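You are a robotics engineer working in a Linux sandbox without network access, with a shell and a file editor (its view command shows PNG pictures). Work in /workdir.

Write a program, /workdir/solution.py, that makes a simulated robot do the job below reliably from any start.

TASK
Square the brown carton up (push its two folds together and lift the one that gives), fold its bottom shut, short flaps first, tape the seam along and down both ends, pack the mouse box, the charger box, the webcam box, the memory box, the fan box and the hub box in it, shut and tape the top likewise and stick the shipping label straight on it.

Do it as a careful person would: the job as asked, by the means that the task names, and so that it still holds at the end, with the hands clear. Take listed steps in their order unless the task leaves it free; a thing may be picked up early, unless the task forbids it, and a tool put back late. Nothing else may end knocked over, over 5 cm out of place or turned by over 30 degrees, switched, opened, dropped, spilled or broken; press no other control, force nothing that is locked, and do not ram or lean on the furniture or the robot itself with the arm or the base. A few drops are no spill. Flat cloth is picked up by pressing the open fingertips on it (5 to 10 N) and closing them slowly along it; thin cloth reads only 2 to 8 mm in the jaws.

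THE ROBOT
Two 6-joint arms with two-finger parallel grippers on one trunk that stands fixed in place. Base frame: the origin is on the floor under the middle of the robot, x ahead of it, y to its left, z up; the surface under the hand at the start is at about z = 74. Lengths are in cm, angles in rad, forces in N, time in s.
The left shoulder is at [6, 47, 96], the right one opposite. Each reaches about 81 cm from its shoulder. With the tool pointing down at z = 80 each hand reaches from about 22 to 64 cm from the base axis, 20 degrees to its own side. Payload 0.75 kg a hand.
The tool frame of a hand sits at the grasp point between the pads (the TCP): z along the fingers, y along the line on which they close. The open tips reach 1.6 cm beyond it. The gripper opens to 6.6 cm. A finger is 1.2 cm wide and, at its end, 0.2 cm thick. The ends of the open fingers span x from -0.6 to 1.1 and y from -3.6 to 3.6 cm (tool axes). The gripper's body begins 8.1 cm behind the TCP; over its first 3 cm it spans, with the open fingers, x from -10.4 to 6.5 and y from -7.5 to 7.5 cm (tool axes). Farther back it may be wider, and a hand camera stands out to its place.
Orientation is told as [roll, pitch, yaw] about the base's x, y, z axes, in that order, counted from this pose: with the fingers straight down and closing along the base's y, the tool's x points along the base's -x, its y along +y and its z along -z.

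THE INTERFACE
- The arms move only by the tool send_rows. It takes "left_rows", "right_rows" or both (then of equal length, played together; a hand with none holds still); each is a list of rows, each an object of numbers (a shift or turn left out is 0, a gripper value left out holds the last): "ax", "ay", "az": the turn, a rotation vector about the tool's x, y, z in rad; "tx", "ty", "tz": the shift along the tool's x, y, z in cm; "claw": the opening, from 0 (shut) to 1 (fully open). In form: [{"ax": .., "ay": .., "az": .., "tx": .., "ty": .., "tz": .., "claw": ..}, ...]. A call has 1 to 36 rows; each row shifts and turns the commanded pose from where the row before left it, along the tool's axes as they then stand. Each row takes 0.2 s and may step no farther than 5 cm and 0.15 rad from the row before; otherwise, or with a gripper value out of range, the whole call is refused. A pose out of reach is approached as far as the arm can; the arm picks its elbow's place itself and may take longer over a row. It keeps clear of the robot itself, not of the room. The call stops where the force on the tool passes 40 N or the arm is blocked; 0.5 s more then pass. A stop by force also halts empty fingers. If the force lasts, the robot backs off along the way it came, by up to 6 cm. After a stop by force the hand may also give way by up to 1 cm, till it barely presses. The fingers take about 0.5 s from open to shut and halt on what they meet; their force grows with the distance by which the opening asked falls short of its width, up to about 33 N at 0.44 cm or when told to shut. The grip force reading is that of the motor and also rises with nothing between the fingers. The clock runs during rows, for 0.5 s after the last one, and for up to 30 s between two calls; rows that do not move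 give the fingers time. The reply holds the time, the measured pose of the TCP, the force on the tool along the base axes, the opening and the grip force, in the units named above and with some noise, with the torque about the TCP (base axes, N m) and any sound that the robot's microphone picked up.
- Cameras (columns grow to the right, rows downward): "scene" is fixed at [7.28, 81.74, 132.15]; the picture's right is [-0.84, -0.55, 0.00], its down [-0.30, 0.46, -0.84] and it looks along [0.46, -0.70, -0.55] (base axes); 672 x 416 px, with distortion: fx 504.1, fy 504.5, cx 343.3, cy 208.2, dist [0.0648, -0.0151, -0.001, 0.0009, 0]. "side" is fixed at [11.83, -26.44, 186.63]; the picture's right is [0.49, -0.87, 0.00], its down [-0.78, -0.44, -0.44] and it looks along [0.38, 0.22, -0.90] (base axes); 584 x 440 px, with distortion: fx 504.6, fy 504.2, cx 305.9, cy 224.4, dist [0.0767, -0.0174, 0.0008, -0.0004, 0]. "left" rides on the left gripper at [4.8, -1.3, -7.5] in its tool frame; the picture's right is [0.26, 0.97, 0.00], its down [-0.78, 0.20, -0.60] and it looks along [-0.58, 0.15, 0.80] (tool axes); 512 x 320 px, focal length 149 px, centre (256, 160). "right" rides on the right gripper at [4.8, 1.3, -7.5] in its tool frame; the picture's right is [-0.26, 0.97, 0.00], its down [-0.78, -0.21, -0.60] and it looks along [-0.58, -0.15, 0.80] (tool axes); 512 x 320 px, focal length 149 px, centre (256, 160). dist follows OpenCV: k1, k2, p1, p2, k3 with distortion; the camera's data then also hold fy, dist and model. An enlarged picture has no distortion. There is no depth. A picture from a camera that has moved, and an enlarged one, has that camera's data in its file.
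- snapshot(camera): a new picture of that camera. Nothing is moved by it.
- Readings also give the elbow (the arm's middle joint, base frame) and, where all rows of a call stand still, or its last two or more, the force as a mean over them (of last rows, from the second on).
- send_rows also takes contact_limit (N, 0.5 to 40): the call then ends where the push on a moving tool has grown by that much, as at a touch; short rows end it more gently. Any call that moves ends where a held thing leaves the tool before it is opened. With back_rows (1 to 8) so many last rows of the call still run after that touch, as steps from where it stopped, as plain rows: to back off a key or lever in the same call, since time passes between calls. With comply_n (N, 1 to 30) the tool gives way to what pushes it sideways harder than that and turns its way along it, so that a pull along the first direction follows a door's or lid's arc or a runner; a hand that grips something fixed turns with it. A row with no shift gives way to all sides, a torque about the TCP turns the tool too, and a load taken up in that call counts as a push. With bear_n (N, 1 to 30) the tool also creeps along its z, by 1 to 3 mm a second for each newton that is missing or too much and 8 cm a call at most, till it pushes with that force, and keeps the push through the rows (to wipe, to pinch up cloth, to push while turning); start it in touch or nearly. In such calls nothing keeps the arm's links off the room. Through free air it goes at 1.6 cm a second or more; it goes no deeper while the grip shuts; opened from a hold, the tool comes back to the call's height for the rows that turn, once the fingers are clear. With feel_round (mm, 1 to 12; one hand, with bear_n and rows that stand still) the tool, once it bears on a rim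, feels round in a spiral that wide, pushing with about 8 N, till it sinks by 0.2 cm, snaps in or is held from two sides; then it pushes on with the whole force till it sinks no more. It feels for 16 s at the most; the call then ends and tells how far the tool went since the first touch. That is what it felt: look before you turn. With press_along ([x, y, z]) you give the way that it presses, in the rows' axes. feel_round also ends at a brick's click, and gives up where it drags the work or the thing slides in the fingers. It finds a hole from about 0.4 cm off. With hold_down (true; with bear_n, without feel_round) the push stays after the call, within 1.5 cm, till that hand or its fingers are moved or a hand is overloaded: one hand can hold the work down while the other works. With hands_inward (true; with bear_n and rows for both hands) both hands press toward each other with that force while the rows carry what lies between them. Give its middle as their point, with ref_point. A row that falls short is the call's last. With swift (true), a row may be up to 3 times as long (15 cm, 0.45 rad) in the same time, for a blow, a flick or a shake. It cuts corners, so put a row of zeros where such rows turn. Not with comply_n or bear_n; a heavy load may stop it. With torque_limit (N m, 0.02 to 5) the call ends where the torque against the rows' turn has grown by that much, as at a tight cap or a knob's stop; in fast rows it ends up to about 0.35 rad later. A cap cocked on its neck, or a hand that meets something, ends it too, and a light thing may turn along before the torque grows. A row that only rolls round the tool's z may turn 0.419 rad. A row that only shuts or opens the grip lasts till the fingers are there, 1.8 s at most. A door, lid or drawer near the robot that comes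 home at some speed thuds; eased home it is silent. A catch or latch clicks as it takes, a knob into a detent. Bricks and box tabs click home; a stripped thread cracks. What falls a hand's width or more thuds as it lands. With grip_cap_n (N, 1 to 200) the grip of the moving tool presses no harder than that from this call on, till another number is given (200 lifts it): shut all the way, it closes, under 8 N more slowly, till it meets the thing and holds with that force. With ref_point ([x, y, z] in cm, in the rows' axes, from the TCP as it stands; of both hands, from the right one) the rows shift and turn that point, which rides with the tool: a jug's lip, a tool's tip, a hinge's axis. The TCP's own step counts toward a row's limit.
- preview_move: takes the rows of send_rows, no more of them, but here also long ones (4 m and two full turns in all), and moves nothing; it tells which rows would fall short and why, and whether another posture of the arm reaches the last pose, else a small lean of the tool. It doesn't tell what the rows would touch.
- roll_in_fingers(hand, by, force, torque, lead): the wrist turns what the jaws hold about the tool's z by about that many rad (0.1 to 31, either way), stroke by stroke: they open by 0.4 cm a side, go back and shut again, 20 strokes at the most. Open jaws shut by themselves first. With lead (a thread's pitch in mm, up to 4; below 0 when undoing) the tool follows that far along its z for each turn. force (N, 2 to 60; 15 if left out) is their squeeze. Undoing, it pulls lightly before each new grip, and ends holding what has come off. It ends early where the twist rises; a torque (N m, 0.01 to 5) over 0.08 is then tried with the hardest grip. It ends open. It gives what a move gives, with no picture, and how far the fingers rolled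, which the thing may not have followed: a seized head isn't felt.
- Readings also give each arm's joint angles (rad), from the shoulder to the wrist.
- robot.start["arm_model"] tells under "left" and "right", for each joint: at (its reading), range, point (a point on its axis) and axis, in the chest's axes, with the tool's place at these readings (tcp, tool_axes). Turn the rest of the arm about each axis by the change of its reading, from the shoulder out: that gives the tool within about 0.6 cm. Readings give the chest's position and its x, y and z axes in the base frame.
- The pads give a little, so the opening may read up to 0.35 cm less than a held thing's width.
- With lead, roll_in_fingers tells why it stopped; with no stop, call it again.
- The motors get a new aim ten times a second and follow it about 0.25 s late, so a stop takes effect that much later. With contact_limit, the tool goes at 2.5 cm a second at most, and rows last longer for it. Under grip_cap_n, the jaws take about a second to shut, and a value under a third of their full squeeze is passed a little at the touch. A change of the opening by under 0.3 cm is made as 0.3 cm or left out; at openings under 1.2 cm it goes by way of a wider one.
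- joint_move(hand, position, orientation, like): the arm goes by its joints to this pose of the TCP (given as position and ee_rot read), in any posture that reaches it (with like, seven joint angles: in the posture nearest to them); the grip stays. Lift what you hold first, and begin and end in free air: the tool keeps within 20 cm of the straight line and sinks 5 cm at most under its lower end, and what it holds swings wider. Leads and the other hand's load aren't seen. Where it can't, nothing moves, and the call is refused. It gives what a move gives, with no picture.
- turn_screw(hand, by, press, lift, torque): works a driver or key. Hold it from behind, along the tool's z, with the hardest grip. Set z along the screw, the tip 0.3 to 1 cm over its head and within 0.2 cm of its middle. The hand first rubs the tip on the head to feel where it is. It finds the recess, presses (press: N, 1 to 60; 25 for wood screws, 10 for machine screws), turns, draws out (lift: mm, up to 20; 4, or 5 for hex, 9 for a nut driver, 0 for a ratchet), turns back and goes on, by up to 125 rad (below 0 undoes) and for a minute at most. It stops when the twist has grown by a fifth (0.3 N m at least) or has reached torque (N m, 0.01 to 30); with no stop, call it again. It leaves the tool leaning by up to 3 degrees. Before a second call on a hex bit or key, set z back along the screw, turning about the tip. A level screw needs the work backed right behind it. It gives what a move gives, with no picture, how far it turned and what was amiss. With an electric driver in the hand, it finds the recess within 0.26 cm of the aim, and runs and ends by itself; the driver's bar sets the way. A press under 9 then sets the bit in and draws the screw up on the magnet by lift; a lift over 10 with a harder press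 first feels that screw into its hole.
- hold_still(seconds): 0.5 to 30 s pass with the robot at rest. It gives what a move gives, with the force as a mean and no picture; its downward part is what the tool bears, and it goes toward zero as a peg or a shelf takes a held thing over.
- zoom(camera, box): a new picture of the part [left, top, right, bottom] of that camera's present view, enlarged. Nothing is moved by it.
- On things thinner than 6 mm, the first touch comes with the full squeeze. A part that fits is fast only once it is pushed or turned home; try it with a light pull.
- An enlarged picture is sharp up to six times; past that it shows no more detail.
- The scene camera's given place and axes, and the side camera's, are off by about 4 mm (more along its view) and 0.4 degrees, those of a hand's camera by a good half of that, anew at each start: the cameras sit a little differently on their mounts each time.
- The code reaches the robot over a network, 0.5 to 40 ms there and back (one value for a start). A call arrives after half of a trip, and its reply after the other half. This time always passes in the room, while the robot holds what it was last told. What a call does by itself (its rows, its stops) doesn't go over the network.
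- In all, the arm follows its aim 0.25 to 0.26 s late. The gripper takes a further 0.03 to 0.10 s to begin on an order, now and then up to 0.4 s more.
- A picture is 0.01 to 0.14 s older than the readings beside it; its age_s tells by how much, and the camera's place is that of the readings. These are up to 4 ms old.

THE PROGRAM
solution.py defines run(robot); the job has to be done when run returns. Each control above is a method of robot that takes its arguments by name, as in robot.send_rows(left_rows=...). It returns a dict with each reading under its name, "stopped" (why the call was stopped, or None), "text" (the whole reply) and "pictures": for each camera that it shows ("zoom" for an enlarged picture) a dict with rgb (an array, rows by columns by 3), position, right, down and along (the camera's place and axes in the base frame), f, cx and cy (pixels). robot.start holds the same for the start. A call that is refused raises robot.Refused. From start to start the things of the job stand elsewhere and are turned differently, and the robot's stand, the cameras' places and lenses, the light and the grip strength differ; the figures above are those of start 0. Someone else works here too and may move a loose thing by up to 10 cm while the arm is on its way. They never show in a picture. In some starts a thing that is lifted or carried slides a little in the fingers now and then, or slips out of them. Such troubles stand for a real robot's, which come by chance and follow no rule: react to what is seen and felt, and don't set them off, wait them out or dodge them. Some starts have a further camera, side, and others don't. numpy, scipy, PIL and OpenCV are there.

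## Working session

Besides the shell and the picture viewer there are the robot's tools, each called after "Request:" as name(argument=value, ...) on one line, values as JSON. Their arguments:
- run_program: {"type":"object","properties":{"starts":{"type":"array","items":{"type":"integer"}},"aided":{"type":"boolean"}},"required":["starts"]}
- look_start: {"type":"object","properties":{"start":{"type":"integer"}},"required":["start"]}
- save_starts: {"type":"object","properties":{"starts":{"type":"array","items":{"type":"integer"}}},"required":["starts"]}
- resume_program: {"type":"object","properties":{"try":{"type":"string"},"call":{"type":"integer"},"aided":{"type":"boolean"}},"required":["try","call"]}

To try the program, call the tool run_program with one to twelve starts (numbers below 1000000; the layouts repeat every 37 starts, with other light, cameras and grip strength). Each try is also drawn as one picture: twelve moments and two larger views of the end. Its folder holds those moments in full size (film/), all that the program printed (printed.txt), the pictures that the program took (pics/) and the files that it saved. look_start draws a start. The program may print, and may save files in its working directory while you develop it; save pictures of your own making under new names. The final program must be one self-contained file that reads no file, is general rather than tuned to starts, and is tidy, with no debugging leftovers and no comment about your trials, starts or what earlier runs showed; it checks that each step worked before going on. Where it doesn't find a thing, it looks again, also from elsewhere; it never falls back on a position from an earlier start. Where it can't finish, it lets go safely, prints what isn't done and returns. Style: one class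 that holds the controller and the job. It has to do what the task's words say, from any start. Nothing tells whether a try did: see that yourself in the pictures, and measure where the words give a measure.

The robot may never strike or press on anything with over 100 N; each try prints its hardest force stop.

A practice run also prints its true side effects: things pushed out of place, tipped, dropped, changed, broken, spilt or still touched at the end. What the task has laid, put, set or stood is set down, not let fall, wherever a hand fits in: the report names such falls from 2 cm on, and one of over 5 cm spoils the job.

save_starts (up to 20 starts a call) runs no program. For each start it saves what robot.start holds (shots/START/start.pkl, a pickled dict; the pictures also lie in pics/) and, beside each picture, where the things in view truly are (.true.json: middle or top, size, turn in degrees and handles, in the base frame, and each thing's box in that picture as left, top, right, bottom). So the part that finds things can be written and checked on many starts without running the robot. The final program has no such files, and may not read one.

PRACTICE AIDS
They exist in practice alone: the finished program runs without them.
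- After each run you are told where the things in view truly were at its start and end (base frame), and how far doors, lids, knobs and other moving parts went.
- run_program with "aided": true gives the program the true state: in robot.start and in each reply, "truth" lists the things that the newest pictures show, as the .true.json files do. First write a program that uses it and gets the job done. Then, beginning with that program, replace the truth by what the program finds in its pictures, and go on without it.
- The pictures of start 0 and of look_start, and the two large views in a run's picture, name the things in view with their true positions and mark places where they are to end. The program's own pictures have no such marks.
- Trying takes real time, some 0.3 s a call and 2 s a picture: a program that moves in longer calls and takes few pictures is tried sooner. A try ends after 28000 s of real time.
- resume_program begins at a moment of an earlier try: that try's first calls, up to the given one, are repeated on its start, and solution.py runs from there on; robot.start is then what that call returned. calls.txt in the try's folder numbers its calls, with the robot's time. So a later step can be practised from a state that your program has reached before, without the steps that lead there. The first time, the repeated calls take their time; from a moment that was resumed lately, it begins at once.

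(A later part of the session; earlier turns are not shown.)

```bash
cd /workdir && ls && wc -l p/*.py job.py dev.py grasp.py off.py && cat p/a_geo.py
```

```text
__pycache__
an1.py
an1b.py
an2.py
an3.py
an4.py
an5.py
cal.py
cal2.py
cal3.py
camerr.py
des2.py
design.py
dev.py
dry.py
gg.py
grasp.py
job.py
kin.py
lay.py
lg
lib0.py
log.txt
m.py
mkx.py
mont.py
off.py
ortho.py
p
pics
reach.py
runs
s_flap.py
s_tape.py
s_turn.py
shots
solution.py
st
start0
t1.py
t_cal.py
t_col.py
t_sur.py
tr.py
tr2.py
v
  240 p/a_geo.py
   71 p/b_things.py
  288 p/c_see.py
  184 job.py
  145 dev.py
   48 grasp.py
   50 off.py
 1026 total
"""Sets up a carton, packs six boxes in it, tapes it shut and labels it.

Lengths are in cm. A pose is a pair of a place and a matrix whose columns are its axes.
"""
import itertools
from types import SimpleNamespace

import cv2
import numpy as np
from scipy.spatial.transform import Rotation

HANDS = LEFT, RIGHT = 'left', 'right'
SIDE = {LEFT: 1, RIGHT: -1}
AHEAD, ACROSS, UP = np.eye(3)
DOWNWARD = np.diag([-1., 1., -1.])
TABLE = 74.
TIP = 1.6
FULL_OPENING = 6.6


# ---------------------------------------------------------------- geometry

def vec(*values):
    return np.array(values, float)


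def norm(v):
    return np.linalg.norm(v, axis=-1)


def unit(v):
    return v / np.maximum(norm(v), 1e-9)[..., None]


def turn(vector):
    """The matrix of a rotation vector."""
    return cv2.Rodrigues(np.asarray(vector, float))[0]


def turn_of(matrix):
    """The rotation vector of a matrix."""
    return Rotation.from_matrix(matrix).as_rotvec()


def wrap(angle, period=2 * np.pi):
    return (angle + period / 2) % period - period / 2


def heading(v):
    return np.arctan2(v[1], v[0])


def mix(a, b, angle):
    """The direction that is turned from a toward b by the angle."""
    return a * np.cos(angle) + b * np.sin(angle)


def at_height(point, z):
    return vec(point[0], point[1], z)


def axes_from(z, x):
    """Axes with this z, and with their x as near to the given one as can be."""
    z = unit(z)
    x = unit(x - (x @ z) * z)
    return np.column_stack([x, np.cross(z, x), z])


def fingertips(point, z, x):
    """The tool pose that has the ends of the fingers at the point."""
    axes = axes_from(z, x)
    return point - TIP * axes[:, 2], axes


def shifted(pose, by):
    return pose[0] + by, pose[1]


def compose(outer, inner):
    return outer[0] + outer[1] @ inner[0], outer[1] @ inner[1]


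def inverse(pose):
    return -pose[1].T @ pose[0], pose[1].T


def block(low, high, pose=(np.zeros(3), np.eye(3))):
    """A solid box between two corners, as five rows: its middle, its half size and its three axes."""
    low, high = vec(*low), vec(*high)
    return np.vstack([pose[0] + pose[1] @ (low + high) / 2, np.abs(high - low) / 2, pose[1].T])


def placed(solids, pose):
    out = solids @ pose[1].T
    out[:, 0] += pose[0]
    out[:, 1] = solids[:, 1]
    return out


def grown(solids, by):
    out = solids.copy()
    out[:, 1] += by
    return out


CORNERS = np.array(list(itertools.product((-1., 1.), repeat=3)))
BOX_EDGES = np.array([(i, i | bit) for bit in (1, 2, 4) for i in range(8) if not i & bit])


def corners(solids):
    return solids[:, :1] + (CORNERS * solids[:, 1:2]) @ solids[:, 2:]


def box_edges(solids, piece=2.5):
    """The edges of boxes, cut into short pieces, without those across thin sheets."""
    pieces = []
    for solid, ends in zip(solids, corners(solids)):
        for (i, j), length in zip(BOX_EDGES, np.repeat(2 * solid[1, ::-1], 4)):
            if length > 1:
                cuts = np.linspace(ends[i], ends[j], int(length / piece + 1.5))
                pieces.append(np.stack([cuts[:-1], cuts[1:]], 1))
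    return np.vstack(pieces)


def ring_edges(middle, radius, count=16):
    angles = np.linspace(0, 2 * np.pi, count + 1)[:, None]
    points = middle + radius * (1 + 3.3 / count ** 2) * mix(AHEAD, ACROSS, angles)
    return np.stack([points[:-1], points[1:]], 1)


def distances(points, solids):
    """How far each point lies outside each solid."""
    beyond = np.abs((points - solids[:, :1]) @ solids[:, 2:].transpose(0, 2, 1)) - solids[:, 1:2]
    return norm(np.maximum(beyond, 0)) + np.minimum(beyond.max(-1), 0)


def crossed(eye, points, solids, reach=1.):
    """Whether the line of sight to each point meets a solid within this share of the way."""
    axes = solids[:, 2:].transpose(0, 2, 1)
    start, way = (eye - solids[:, :1]) @ axes, (points - eye) @ axes + 1e-9
    first, second = (-solids[:, 1:2] - start) / way, (solids[:, 1:2] - start) / way
    enter, leave = np.minimum(first, second).max(-1), np.maximum(first, second).min(-1)
    return ((enter < leave) & (enter > 0) & (enter < reach)).any(0)


def lattice(solids, step):
    """Points all through the solids."""
    points = []
    for solid in solids:
        steps = [np.linspace(-half, half, int(np.ceil(2 * half / step)) + 1) for half in solid[1]]
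        points.append(solid[0] + np.array(list(itertools.product(*steps))) @ solid[2:])
    return np.vstack(points)


# ---------------------------------------------------------------- the arms
# Joints are counted as on the right arm. An arm's error holds the offsets of its six joints, the
# shift and the turn of its base, and the shift and the turn of its camera.

SHOULDER = {hand: vec(6, 47 * SIDE[hand], 96) for hand in HANDS}
MIRROR = {LEFT: vec(-1, 1, 1, -1, 1, -1), RIGHT: np.ones(6)}
UPPER_ARM, ELBOW_OFFSET, FOREARM, WRIST_TO_TOOL = np.hypot(30, 5.955), np.arctan2(5.955, 30), 30., 19.97
LOWEST = vec(-3.054, -1.815, .5, -3.054, -1.8326, -3.054)
HIGHEST = vec(3.054, 1.2217, 3.1067, 3.054, 2.199, 3.054)
FLANGE = np.array([[0., 0, 1], [0, 1, 0], [-1, 0, 0]])
NO_ERROR = np.zeros(18)
PARK = vec(-.3, -.4, 1.95, 0, 1.6, 0)


def forward(hand, joints, error=NO_ERROR):
    """The tool's pose, the places of elbow and wrist, and the joints' axes."""
    q = joints + error[:6]
    base = turn(error[9:12]) @ turn(UP * q[0])
    shoulder = SHOULDER[hand] + error[6:9]
    elbow = shoulder + UPPER_ARM * base @ mix(UP, AHEAD, q[1] + ELBOW_OFFSET)
    forearm = base @ turn(ACROSS * (q[1] + q[2] - np.pi / 2))
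    wrist = elbow + FOREARM * forearm[:, 0]
    rolled = forearm @ turn(AHEAD * q[3])
    end = rolled @ turn(ACROSS * q[4]) @ turn(AHEAD * q[5])
    axes = base[:, 2], base[:, 1], base[:, 1], forearm[:, 0], rolled[:, 1], end[:, 0]
    return (wrist + WRIST_TO_TOOL * end[:, 0], end @ FLANGE), elbow, wrist, np.array(axes)


def backward(hand, pose, error, near=None, margin=.03):
    """The joints for a pose, in the posture nearest to the given joints; None if it is out of reach."""
    base = turn(error[9:12])
    wrist = base.T @ (pose[0] - WRIST_TO_TOOL * pose[1][:, 2] - SHOULDER[hand] - error[6:9])
    span = norm(wrist)
    if not 5 < span < UPPER_ARM + FOREARM - .15:
        return None
    lean = np.arctan2(norm(wrist[:2]), wrist[2])
    upper = lean - np.arccos((UPPER_ARM ** 2 + span ** 2 - FOREARM ** 2) / (2 * UPPER_ARM * span)) - ELBOW_OFFSET
    lower = lean + np.arccos((FOREARM ** 2 + span ** 2 - UPPER_ARM ** 2) / (2 * FOREARM * span))
    end = (base @ turn(UP * heading(wrist)) @ turn(ACROSS * (lower - np.pi / 2))).T @ pose[1] @ FLANGE.T
    roll, pitch = np.arctan2(end[1, 0], -end[2, 0]), np.arccos(np.clip(end[0, 0], -1, 1))
    spin = np.arctan2(end[0, 1], end[0, 2])
    postures = [vec(heading(wrist), upper, lower - upper, *rest) - error[:6]
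                for rest in ((roll, pitch, spin), (wrap(roll + np.pi), -pitch, wrap(spin + np.pi)))]
    joints = postures[0]
    if near is not None:
        for posture in postures:
            posture[3::2] = near[3::2] + wrap(posture[3::2] - near[3::2])
        joints = min(postures, key=lambda posture: np.abs(posture - near).sum())
    return joints if (joints > LOWEST + margin).all() and (joints < HIGHEST - margin).all() else None


def sag_and_friction(hand, joints, load):
    """How far the soft joints hang from their aim, and how far they trail it."""
    (tool, axes), elbow, wrist, spins = forward(hand, joints)
    pivots = np.array([SHOULDER[hand], SHOULDER[hand], elbow, wrist, wrist, wrist])

    def levers(point):
        return (np.cross(UP, point - pivots) * spins).sum(1) / 30

    gripper = levers(wrist + 8 * axes[:, 2])
    weight = gripper[1] + levers(wrist)[1] + .7 * levers(elbow)[1]
    sag = np.radians([0, .2 + .31 * weight, .35, 2.2 * gripper[3], .9 * gripper[4], 0])
    friction = np.radians([.22, .48 + .15 * weight, .48, .27, .3, .22])
    return sag + load * levers(tool) * vec(0, 1, 1, 3, 3, 0) * .0015, friction


HAND_BODY = np.array([block((-3.5, -7.5, -11), (2.5, 7.5, -7.5)), block((-11, -2.2, -14.5), (-5.5, 2.2, -9.7)),
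                      block((-6, -3, -23), (3, 3, -11)), block((4, -2.5, -8.7), (6.3, 2.5, -6.6))])
PLATFORM = np.array([block((-30, -62, 80), (18, 62, 83.3))]
                    + [block((-1, 40 * side, 83), (13, 54 * side, 100)) for side in (-1, 1)])


def finger_solids(opening):
    """The tapering fingers as steps, in the tool's axes."""
    return np.array([block((-.6 - .29 * back, side * opening / 2, TIP - back - 1.1),
                           (.6 + .29 * back, side * (opening / 2 + .25 + .27 * back), TIP - back + .9))
                     for side in (-1, 1) for back in (.9, 2.9, 4.9, 6.9)])


def arm_solids(hand, joints, error, opening):
    pose, elbow, wrist, axes = forward(hand, joints, error)
    links = [block((-4, -4, -4), (4, 4, norm(end - start) + 3), (start, axes_from(end - start, axes[1])))
             for start, end in ((SHOULDER[hand], elbow), (elbow, wrist))]
    return np.vstack([links, placed(np.vstack([HAND_BODY, finger_solids(opening)]), pose)])
```

```bash
cd /workdir && cat p/b_things.py
```

```text
# ---------------------------------------------------------------- the things
# A thing has a kind, a pose and, if it is the carton, the angles of its shear and of its upper
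# flaps (far, near, left, right: 0 is upright, a quarter turn is shut).

BOXES = {'hub': vec(7.4, 3.6, 2.4), 'fan': vec(5.5, 5.5, 2.4), 'memory': vec(8, 4.2, 2),
         'webcam': vec(7, 5, 4.6), 'mouse': vec(9.6, 5.6, 3.8), 'charger': vec(9, 4.8, 3.4)}
HALF_LENGTH, HALF_WIDTH, CARD, FLAP = 11., 8., .3, 8.1
SHORT_HINGE, LONG_HINGE, LID = 4.7, 5.1, 5.35
SQUARE = np.pi / 2
LABEL = vec(11.4, 7.6, .02)
ROLL, ROLLER, GUN_GRIP = vec(3.6, .85, 0), vec(14.15, -5.05, 0), vec(-4.8, -1.7, 0)
REST_HEIGHT = {'lying': 0., 'tube': 13.1, 'crate': 5.2, 'gun': 2.9, 'feeder': 7.5}


def thing(kind, place, yaw=0., angles=(), axes=None):
    return SimpleNamespace(kind=kind, pose=(vec(*place), turn(UP * yaw) if axes is None else axes), angles=vec(*angles))


def carton_solids(angles, lower):
    """Walls and flaps round the carton's middle: x along the long walls, z along the tube."""
    across = mix(ACROSS, AHEAD, angles[0])
    walls = ((HALF_LENGTH * AHEAD, across, HALF_WIDTH, SHORT_HINGE), (-HALF_LENGTH * AHEAD, -across, HALF_WIDTH, SHORT_HINGE),
             (HALF_WIDTH * across, -AHEAD, HALF_LENGTH, LONG_HINGE), (-HALF_WIDTH * across, AHEAD, HALF_LENGTH, LONG_HINGE))
    solids = []
    for (middle, along, half, hinge), upper in zip(walls, angles[1:]):
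        out = np.cross(along, UP)
        solids.append(block((0, -half, -hinge), (CARD, half, hinge), (middle, axes_from(UP, out))))
        for up, angle in ((UP, upper), (-UP, lower)):
            pose = middle + CARD / 2 * out + hinge * up, axes_from(mix(up, -out, angle), mix(out, up, angle))
            solids.append(block((-CARD / 2, .2 - half, 0), (CARD / 2, half - .2, FLAP), pose))
    return np.array(solids)


def drum(middle, radius, half):
    return [block((-.96 * radius, -.27 * radius, -half), (.96 * radius, .27 * radius, half), (middle, turn(UP * angle)))
            for angle in np.arange(6) * np.pi / 6]


def shape(kind, angles):
    """A thing's solids and edges in its own axes, and those of the solids that have its colour."""
    if kind == 'gun':
        handle = np.array([block((-15.3, -2.65, -1.55), (-2.6, -.75, 1.55))])
        painted = np.vstack([handle, drum(ROLL, 5.4, 2.4)])
        rings = (ROLL + 2.4 * UP, 5.4), (ROLL - 2.4 * UP, 5.4), (ROLL + 2.45 * UP, 3.8), (ROLLER + 2.7 * UP, 1.1, 8)
        edges = np.vstack([box_edges(handle)] + [ring_edges(*ring) for ring in rings])
        return np.vstack([painted, drum(ROLLER, 1.2, 2.7)[::2]]), edges, painted
    if kind == 'feeder':
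        solids = np.array([block(-LABEL / 2, LABEL / 2), block((-3.3, -5.95, -7.5), (8.4, 5.95, -.1))])
        return solids, box_edges(solids), solids[:1]
    if kind == 'label':
        solids = np.array([block(-LABEL / 2, LABEL / 2)])
    elif kind in BOXES:
        solids = np.array([block(-BOXES[kind] / 2, BOXES[kind] / 2)])
    else:
        solids = carton_solids(angles, SQUARE if kind == 'crate' else 0)
    if kind == 'lying':
        middle = HALF_WIDTH * mix(UP, AHEAD, angles[0]) + (CARD + .05) * UP
        solids = placed(solids, (middle, turn(AHEAD * SQUARE)))
    return solids, box_edges(solids, 2.5 if len(solids) == 1 else 4), solids


def solids_of(item):
    return placed(shape(item.kind, item.angles)[0], item.pose)


def nudged(item, by):
    """The thing shifted and turned along its own axes, with its angles changed."""
    place, axes = compose(item.pose, (by[:3], turn(by[3:6])))
    return thing(item.kind, place, angles=item.angles + by[6:], axes=axes)
```

```bash
cd /workdir && cat p/c_see.py
```

```text
# ---------------------------------------------------------------- seeing

def view_of(camera, picture, joints, hidden):
    """A picture without distortion, with the solids that may hide things in it."""
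    u, _, vt = np.linalg.svd(np.column_stack([picture['right'], picture['down'], picture['along']]))
    return SimpleNamespace(camera=camera, joints=joints, rgb=picture['rgb'], told=(vec(*picture['position']), u @ vt),
                           focal=picture['f'], middle=vec(picture['cx'], picture['cy']), hidden=hidden, pose=None,
                           size=vec(*picture['rgb'].shape[1::-1]), shades=np.log(picture['rgb'].astype('f4') + 30))


def camera_pose(view, error):
    """Where the camera truly stood, given the error of its arm or of its mount."""
    if view.joints is None:
        return view.told[0] + error[:3], turn(error[3:]) @ view.told[1]
    place, axes = compose(inverse(forward(view.camera, view.joints)[0]), view.told)
    return compose(forward(view.camera, view.joints, error)[0], (place + error[12:15], turn(error[15:]) @ axes))


def project(view, points):
    local = (points - view.pose[0]) @ view.pose[1]
    return local[..., :2] / np.maximum(local[..., 2:], 1e-3) * view.focal + view.middle


def within(view, pixels):
    return ((pixels > 1) & (pixels < view.size - 2)).all(-1)


def sample(image, pixels, outside=0):
    flat = pixels.reshape(-1, pixels.shape[-2], 2).clip(-999, 9999).astype('f4')
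    values = cv2.remap(image, flat, None, cv2.INTER_LINEAR, borderValue=outside)
    return values.reshape(pixels.shape[:-1] + image.shape[2:])


def shadow(view, solids):
    """The pixels that the solids cover."""
    mask = np.zeros(view.rgb.shape[:2], 'u1')
    for ends in corners(solids):
        points = np.linspace(*ends[BOX_EDGES.T], 12).reshape(-1, 3)
        points = points[(points - view.pose[0]) @ view.pose[1][:, 2] > 1]
        if len(points) > 2:
            cv2.fillConvexPoly(mask, cv2.convexHull(project(view, points).astype('i4')), 1)
    return mask > 0


def between(values, low, high, soft):
    return np.clip(np.minimum(values - low, high - values) / soft + .5, 0, 1)


# Ranges of hue, saturation and brightness, in a picture that is balanced so that the table looks like WOOD.
WOOD = vec(.5, .41, .325)
ANY_HUE = -99, 299
COLOURS = {'hub': [(ANY_HUE, (-1, .5), (-1, .29)), (ANY_HUE, (-1, .17), (0, 9))], 'white': [(ANY_HUE, (-1, .19), (.42, 9))],
           'fan': [((-30, 14), (.3, 2), (.2, 9))], 'memory': [((80, 175), (.16, 2), (.1, 9))],
           'webcam': [((40, 70), (.5, 2), (.3, 9))], 'mouse': [((190, 255), (.2, 2), (.15, 9))],
           'card': [((32, 62), (.22, .62), (.2, 9))], 'gun': [((-30, 14), (.35, 2), (.2, 9)), ((10, 44), (.56, 2), (.2, 9))]}
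COLOUR_OF = {'charger': 'white', 'feeder': 'white', 'label': 'white', 'lying': 'card', 'tube': 'card', 'crate': 'card'}


def balanced(view):
    """The picture's hue, saturation and brightness."""
    hsv = cv2.cvtColor(cv2.GaussianBlur(view.rgb.astype('f4'), (0, 0), 1.2) * (WOOD / view.wood).astype('f4'), cv2.COLOR_RGB2HSV)
    return wrap(hsv[..., 0] - 90, 360) + 90, hsv[..., 1], hsv[..., 2]


def evidence(view, kind, others):
    """For each pixel: from -1 to 1, whether it has this kind of thing's colour, and whether it is in sight."""
    channels = balanced(view)
    like = np.max([np.prod([between(c, *r, soft) for c, r, soft in zip(channels, ranges, (4, .1, .1))], 0)
                   for ranges in COLOURS[COLOUR_OF.get(kind, kind)]], 0)
    sight = ~shadow(view, view.hidden)
    return np.dstack([np.where(shadow(view, others), -.5, 2 * like - 1) * sight, sight]).astype('f4')


def grid(middle, half_x, half_y, step):
    x, y = (np.arange(-(half // step), half // step + 1) * step for half in (half_x, half_y))
    return middle + np.dstack(np.meshgrid(x, y)) @ np.eye(3)[:2]


def spots(item, views, images, half_x, half_y, count=5):
    """The places round the thing's own where there is a patch of its colour and size."""
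    painted = placed(shape(item.kind, item.angles)[2], item.pose)
    ends = corners(painted).reshape(-1, 3)
    middle, size = ends.mean(0), np.sqrt(np.ptp(ends[:, :2], axis=0).prod()) / 2.5
    points = grid(middle, half_x + size, half_y + size, 1.)
    colour, sight = np.sum([sample(image, project(view, points)) for view, image in zip(views, images)], 0).transpose(2, 0, 1)
    colour = (colour - .3) / (sight + .3)
    patch = cv2.morphologyEx(colour, cv2.MORPH_TOPHAT, np.ones((int(2.2 * size) * 2 + 1,) * 2, 'u1'))
    patch = cv2.GaussianBlur(patch, (0, 0), size * .7)
    peaks = np.flatnonzero((patch == cv2.dilate(patch, np.ones((7, 7), 'u1'))) & (patch > .4 * patch.max()))
    return item.pose[0] - middle + points.reshape(-1, 3)[peaks[np.argsort(-patch.flat[peaks])[:count]]]


def search(item, views, images, radius, turns):
    """The thing, shifted and turned on the level to where its outline best fits its colour."""
    _, edges, painted = shape(item.kind, item.angles)
    edges = edges[::max(1, len(edges) // 120)]
    shifts = grid(0 * UP, radius, radius, max(.5, radius / 8)).reshape(-1, 3)
    score, seen = np.zeros((2, len(turns), len(shifts)))
    for view, image in zip(views, images):
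        for i, angle in enumerate(turns):
            pose = item.pose[0], turn(UP * angle) @ item.pose[1]
            ends = edges @ pose[1].T + pose[0]
            aside = max(.55, radius / 8) * unit(np.cross(ends[:, 1] - ends[:, 0], ends[:, 0] - view.pose[0]))
            points = np.vstack([ends.mean(1) + aside, ends.mean(1) - aside])
            inside = crossed(view.pose[0], points, placed(painted, pose), 9)
            rim = np.tile(inside[:len(ends)] != inside[len(ends):], 2)
            if rim.any():
                values = sample(image, project(view, points[rim] + shifts[:, None]))
                score[i] += values[..., 0] @ (2. * inside[rim] - 1) / rim.sum()
                seen[i] += values[..., 1].mean(1)
    score /= seen + .3
    i, j = np.unravel_index(score.argmax(), score.shape)
    return thing(item.kind, item.pose[0] + shifts[j], 0, item.angles, turn(UP * turns[i]) @ item.pose[1]), score[i, j]


def world_edges(item):
    return shape(item.kind, item.angles)[1] @ item.pose[1].T + item.pose[0]


def edge_marks(view, ends, solids, reach):
    """Across each edge that is in sight: where, in cm from it, the picture has edges, and how clear they are."""
    eye = view.pose[0]
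    probes = np.linspace(ends[:, 0], ends[:, 1], 7, axis=1)[:, 1:-1]
    pixels = project(view, probes)
    scale = view.focal / np.maximum((ends.mean(1) - eye) @ view.pose[1][:, 2], 1)
    along = (pixels[:, -1] - pixels[:, 0])
    index = np.flatnonzero(within(view, pixels).all(1) & (norm(along) > np.maximum(2.5, .3 * scale)))
    points = probes[index, ::2].reshape(-1, 3)
    covered = crossed(eye, points, grown(solids, -np.minimum(.04, solids[:, 1] / 2)), 1 - .1 / norm(points - eye))
    index = index[~(covered | crossed(eye, points, view.hidden)).reshape(-1, 3).any(1)]
    if not len(index):
        return None
    normal, scale = unit(along[index]) @ [[0, 1], [-1, 0]], scale[index]
    step = np.maximum(reach / 14, .6 / scale)
    offsets = np.arange(-16, 17) * step[:, None]
    grid = pixels[index, :, None] + (normal * scale[:, None])[:, None, None] * offsets[:, None, :, None]
    profile = sample(view.shades, grid.clip(0, view.size - 1)).mean(1)
    contrast = norm(profile[:, 2:] - profile[:, :-2])
    before, peak, after = contrast[:, :-2], contrast[:, 1:-1], contrast[:, 2:]
    fine = .5 * (after - before) / np.maximum(2 * peak - before - after, 1e-6)
    clear = ((peak > before) & (peak >= after)) * peak ** 2 / (peak ** 2 + .07 ** 2)
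    return SimpleNamespace(view=view, index=index, pixels=project(view, ends[index].mean(1)), normal=normal / scale[:, None],
                           offsets=offsets[:, 2:-2] + fine.clip(-.5, .5) * step[:, None], clear=clear,
                           noise=np.hypot(.07, .5 / scale))


def edge_shifts(marks, ends):
    return np.concatenate([((project(m.view, ends[m.index].mean(1)) - m.pixels) * m.normal).sum(1) for m in marks])


def fit(item, views, others, freedom, reaches=(1., .5)):
    """The thing, moved within its freedom till its edges lie on those of the pictures.

    Its quality is the share of the edges in sight that were found, its doubt the uncertainty that is left.
    """
    free = np.flatnonzero(freedom)
    basis = np.diag(freedom)[free]
    moved, best = np.zeros(len(free)), item
    for reach in reaches:
        ends, solids = world_edges(best), np.vstack([solids_of(best), others])
        marks = [m for m in (edge_marks(view, ends, solids, reach) for view in views) if m]
        if not marks:
            return SimpleNamespace(**{**vars(item), 'quality': 0., 'doubt': freedom + 9, 'marks': []})
        slopes = np.column_stack([edge_shifts(marks, world_edges(nudged(item, moved @ basis + 1e-3 * b))) / 1e-3 for b in basis])
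        offsets, clear, noise = (np.concatenate([getattr(m, key) for m in marks]) for key in ('offsets', 'clear', 'noise'))
        step = np.zeros(len(free))
        for width in np.r_[np.geomspace(reach / 2.5, .04, 8), .04, .04]:
            spread = np.hypot(width, noise)
            chance = clear * np.exp(-.5 * ((offsets - (slopes @ step)[:, None]) / spread[:, None]) ** 2)
            total = chance.sum(1)
            target, weight = (chance * offsets).sum(1) / (total + 1e-9), total / (total + .15) / spread ** 2
            normal = slopes.T @ (slopes * weight[:, None]) + np.eye(len(free))
            step = np.linalg.solve(normal, slopes.T @ (weight * target) - moved)
        moved += step
        best = nudged(item, moved @ basis)
    best.quality = np.average(np.minimum(total / .6, 1), weights=1 / noise)
    best.doubt = np.zeros(len(freedom))
    best.doubt[free] = freedom[free] * np.sqrt(np.diag(np.linalg.inv(normal)))
    best.marks = marks, target, weight
    return best


ON_TABLE = vec(2, 2, 0, 0, 0, .3)
ALL_ROUND = np.radians(np.arange(-180, 180, 12))
HALF_ROUND = np.radians(np.arange(-90, 90, 12))


def best_match(item, views, others, freedom, turns, half=None):
    """The thing as the pictures show it, near its own place or, with a half size, in a field round that."""
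    images = [evidence(view, item.kind, others) for view in views]
    radius = 2.5 if item.kind in BOXES else 4
    places = [item.pose[0]] if half is None else spots(item, views, images, *half)
    found = []
    for place in places:
        guess = thing(item.kind, place, 0, item.angles, item.pose[1])
        near = [i for i, view in enumerate(views) if within(view, project(view, place))] or [0]
        some = [views[i] for i in near], [images[i] for i in near]
        if half is not None:
            guess = search(guess, *some, 2 * radius, turns)[0]
        guess, colour = search(guess, *some, radius, turns if half is None else np.radians(np.arange(-12, 13, 4)))
        found.append(fit(guess, views, others, freedom))
        found[-1].colour = colour
    return max(found, key=lambda match: match.quality + match.colour, default=None)


# ---------------------------------------------------------------- calibration

CALIBRATION_POSTURES = np.array([PARK, (-.18, .11, 2.12, 1.65, 1.09, 1.41), (1.04, .9, .57, -.32, 2.02, .35),
                                 (.92, -.7, 2.8, -1.78, .63, -.44), (1.11, .8, .62, -.9, 1.55, -2.23),
                                 (.08, .31, 1.61, .48, 1.46, -1.15), (1.38, .47, 1.72, 1.66, -1.16, 1.22)])
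ARM_SPREAD = np.r_[np.radians([1, 1, 1, 4, 3, 4]), .5, .5, .2, np.radians([.4] * 3), [.2] * 3, np.radians([.23] * 3)]
MOUNT_SPREAD = np.r_[[.4] * 3, np.radians([.4] * 3)]
SLOPE = mix(UP, AHEAD, np.radians(30))
FEATURE_PLANES = ((vec(70, 35, TABLE) + 36 * SLOPE, -SLOPE, (70, 38), 9), (vec(75, 60, 76), -AHEAD, (120, 55), 7))


def features(view, corner, down, size, scale):
    """Features of the picture as it falls on a plane: their places on it, rays, descriptors and sizes."""
    plane = np.array([-ACROSS, down]) / scale
    pixels = project(view, corner + np.dstack(np.meshgrid(*(np.arange(n * scale) for n in size))) @ plane)
    image = sample(cv2.cvtColor(view.rgb, cv2.COLOR_RGB2GRAY), pixels)
    sift = cv2.SIFT_create(1500, contrastThreshold=.02, enable_precise_upscale=True)
    mask = cv2.erode(within(view, pixels).astype('u1'), np.ones((9, 9), 'u1'))
    points = list({point.pt: point for point in sift.detect(image, mask)}.values())
    if len(points) < 6:
        return None
    for point in points:
        point.angle = 0
    points, descriptors = sift.compute(image, points)
    places = corner + np.array([point.pt for point in points]) @ plane
    return (places, unit((places - view.pose[0]) @ view.pose[1]),
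            np.sqrt(descriptors / descriptors.sum(1, keepdims=True)), np.log([point.size for point in points]))


def matched_rays(views):
    """Rays of two views that meet the same feature: rows of both views' numbers and both rays."""
    rows = []
    for plane in FEATURE_PLANES:
        found = [(i, f) for i, f in enumerate(features(view, *plane) for view in views) if f]
        for (i, a), (j, b) in itertools.combinations(found, 2):
            cost = 2 - 2 * a[2] @ b[2].T
            cost[(norm(a[0][:, None] - b[0]) > 10) | (np.abs(a[3][:, None] - b[3]) > .5)] = 9
            partner, two = cost.argmin(1), np.partition(cost, 1, axis=1)[:, :2]
            good = (cost.argmin(0)[partner] == np.arange(len(cost))) & (two[:, 0] < .6 * np.minimum(two[:, 1], .5))
            if good.sum() >= 6:
                rows.append(np.c_[np.tile([i, j], (good.sum(), 1)), a[1][good], b[1][partner[good]]])
    return np.vstack(rows) if rows else np.zeros((0, 8))


def ray_misses(views, rays):
    """The angle by which the rays of each pair pass each other."""
    eyes, axes = (np.array(part) for part in zip(*(view.pose for view in views)))
    i, j = rays[:, :2].astype(int).T
    first, second = np.einsum('nij,nj->ni', axes[i], rays[:, 2:5]), np.einsum('nij,nj->ni', axes[j], rays[:, 5:])
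    a, b = np.cross(eyes[j] - eyes[i], first), np.cross(eyes[j] - eyes[i], second)
    return (a * second).sum(1) / (np.hypot(norm(a), norm(b)) + 1e-3)


def adjust(views, errors, rays, widths, fitted=()):
    """The errors of arms and mounts that make the rays meet and the edges of things on the table fit."""
    spread = {c: ARM_SPREAD if c in HANDS else MOUNT_SPREAD for c in errors}
    bounds = np.cumsum([len(s) for s in spread.values()])
    state = np.concatenate([errors[c] / spread[c] for c in errors] + [np.zeros(3 * len(fitted))])
    edge_weight = [item.marks[2] / 2 for item in fitted]

    def misses(state):
        *parts, moves = np.split(state, bounds)
        errors.update({c: part * spread[c] for c, part in zip(errors, parts)})
        for view in views:
            view.pose = camera_pose(view, errors[view.camera])
        out = [ray_misses(views, rays)]
        for item, (x, y, yaw) in zip(fitted, moves.reshape(-1, 3)):
            ends = world_edges(nudged(item, np.r_[x, y, 0, 0, 0, yaw / 5, 0 * item.angles]))
            out.append(edge_shifts(item.marks[0], ends) - item.marks[1])
        return np.concatenate(out)

    for width in widths:
        miss = misses(state)
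        slopes = np.column_stack([(misses(state + 1e-4 * e) - miss) / 1e-4 for e in np.eye(len(state))])
        step = 0 * state
        for _ in range(5):
            rest = (miss + slopes @ step)[:len(rays)]
            weight = np.concatenate([1 / (1 + (rest / width) ** 2) ** 2 / (2 * width) ** 2] + edge_weight)
            step = -np.linalg.solve(slopes.T @ (slopes * weight[:, None]) + np.eye(len(state)), slopes.T @ (weight * miss) + state)
        state = state + step
    return (np.abs(misses(state)[:len(rays)]) < .004).sum()
```

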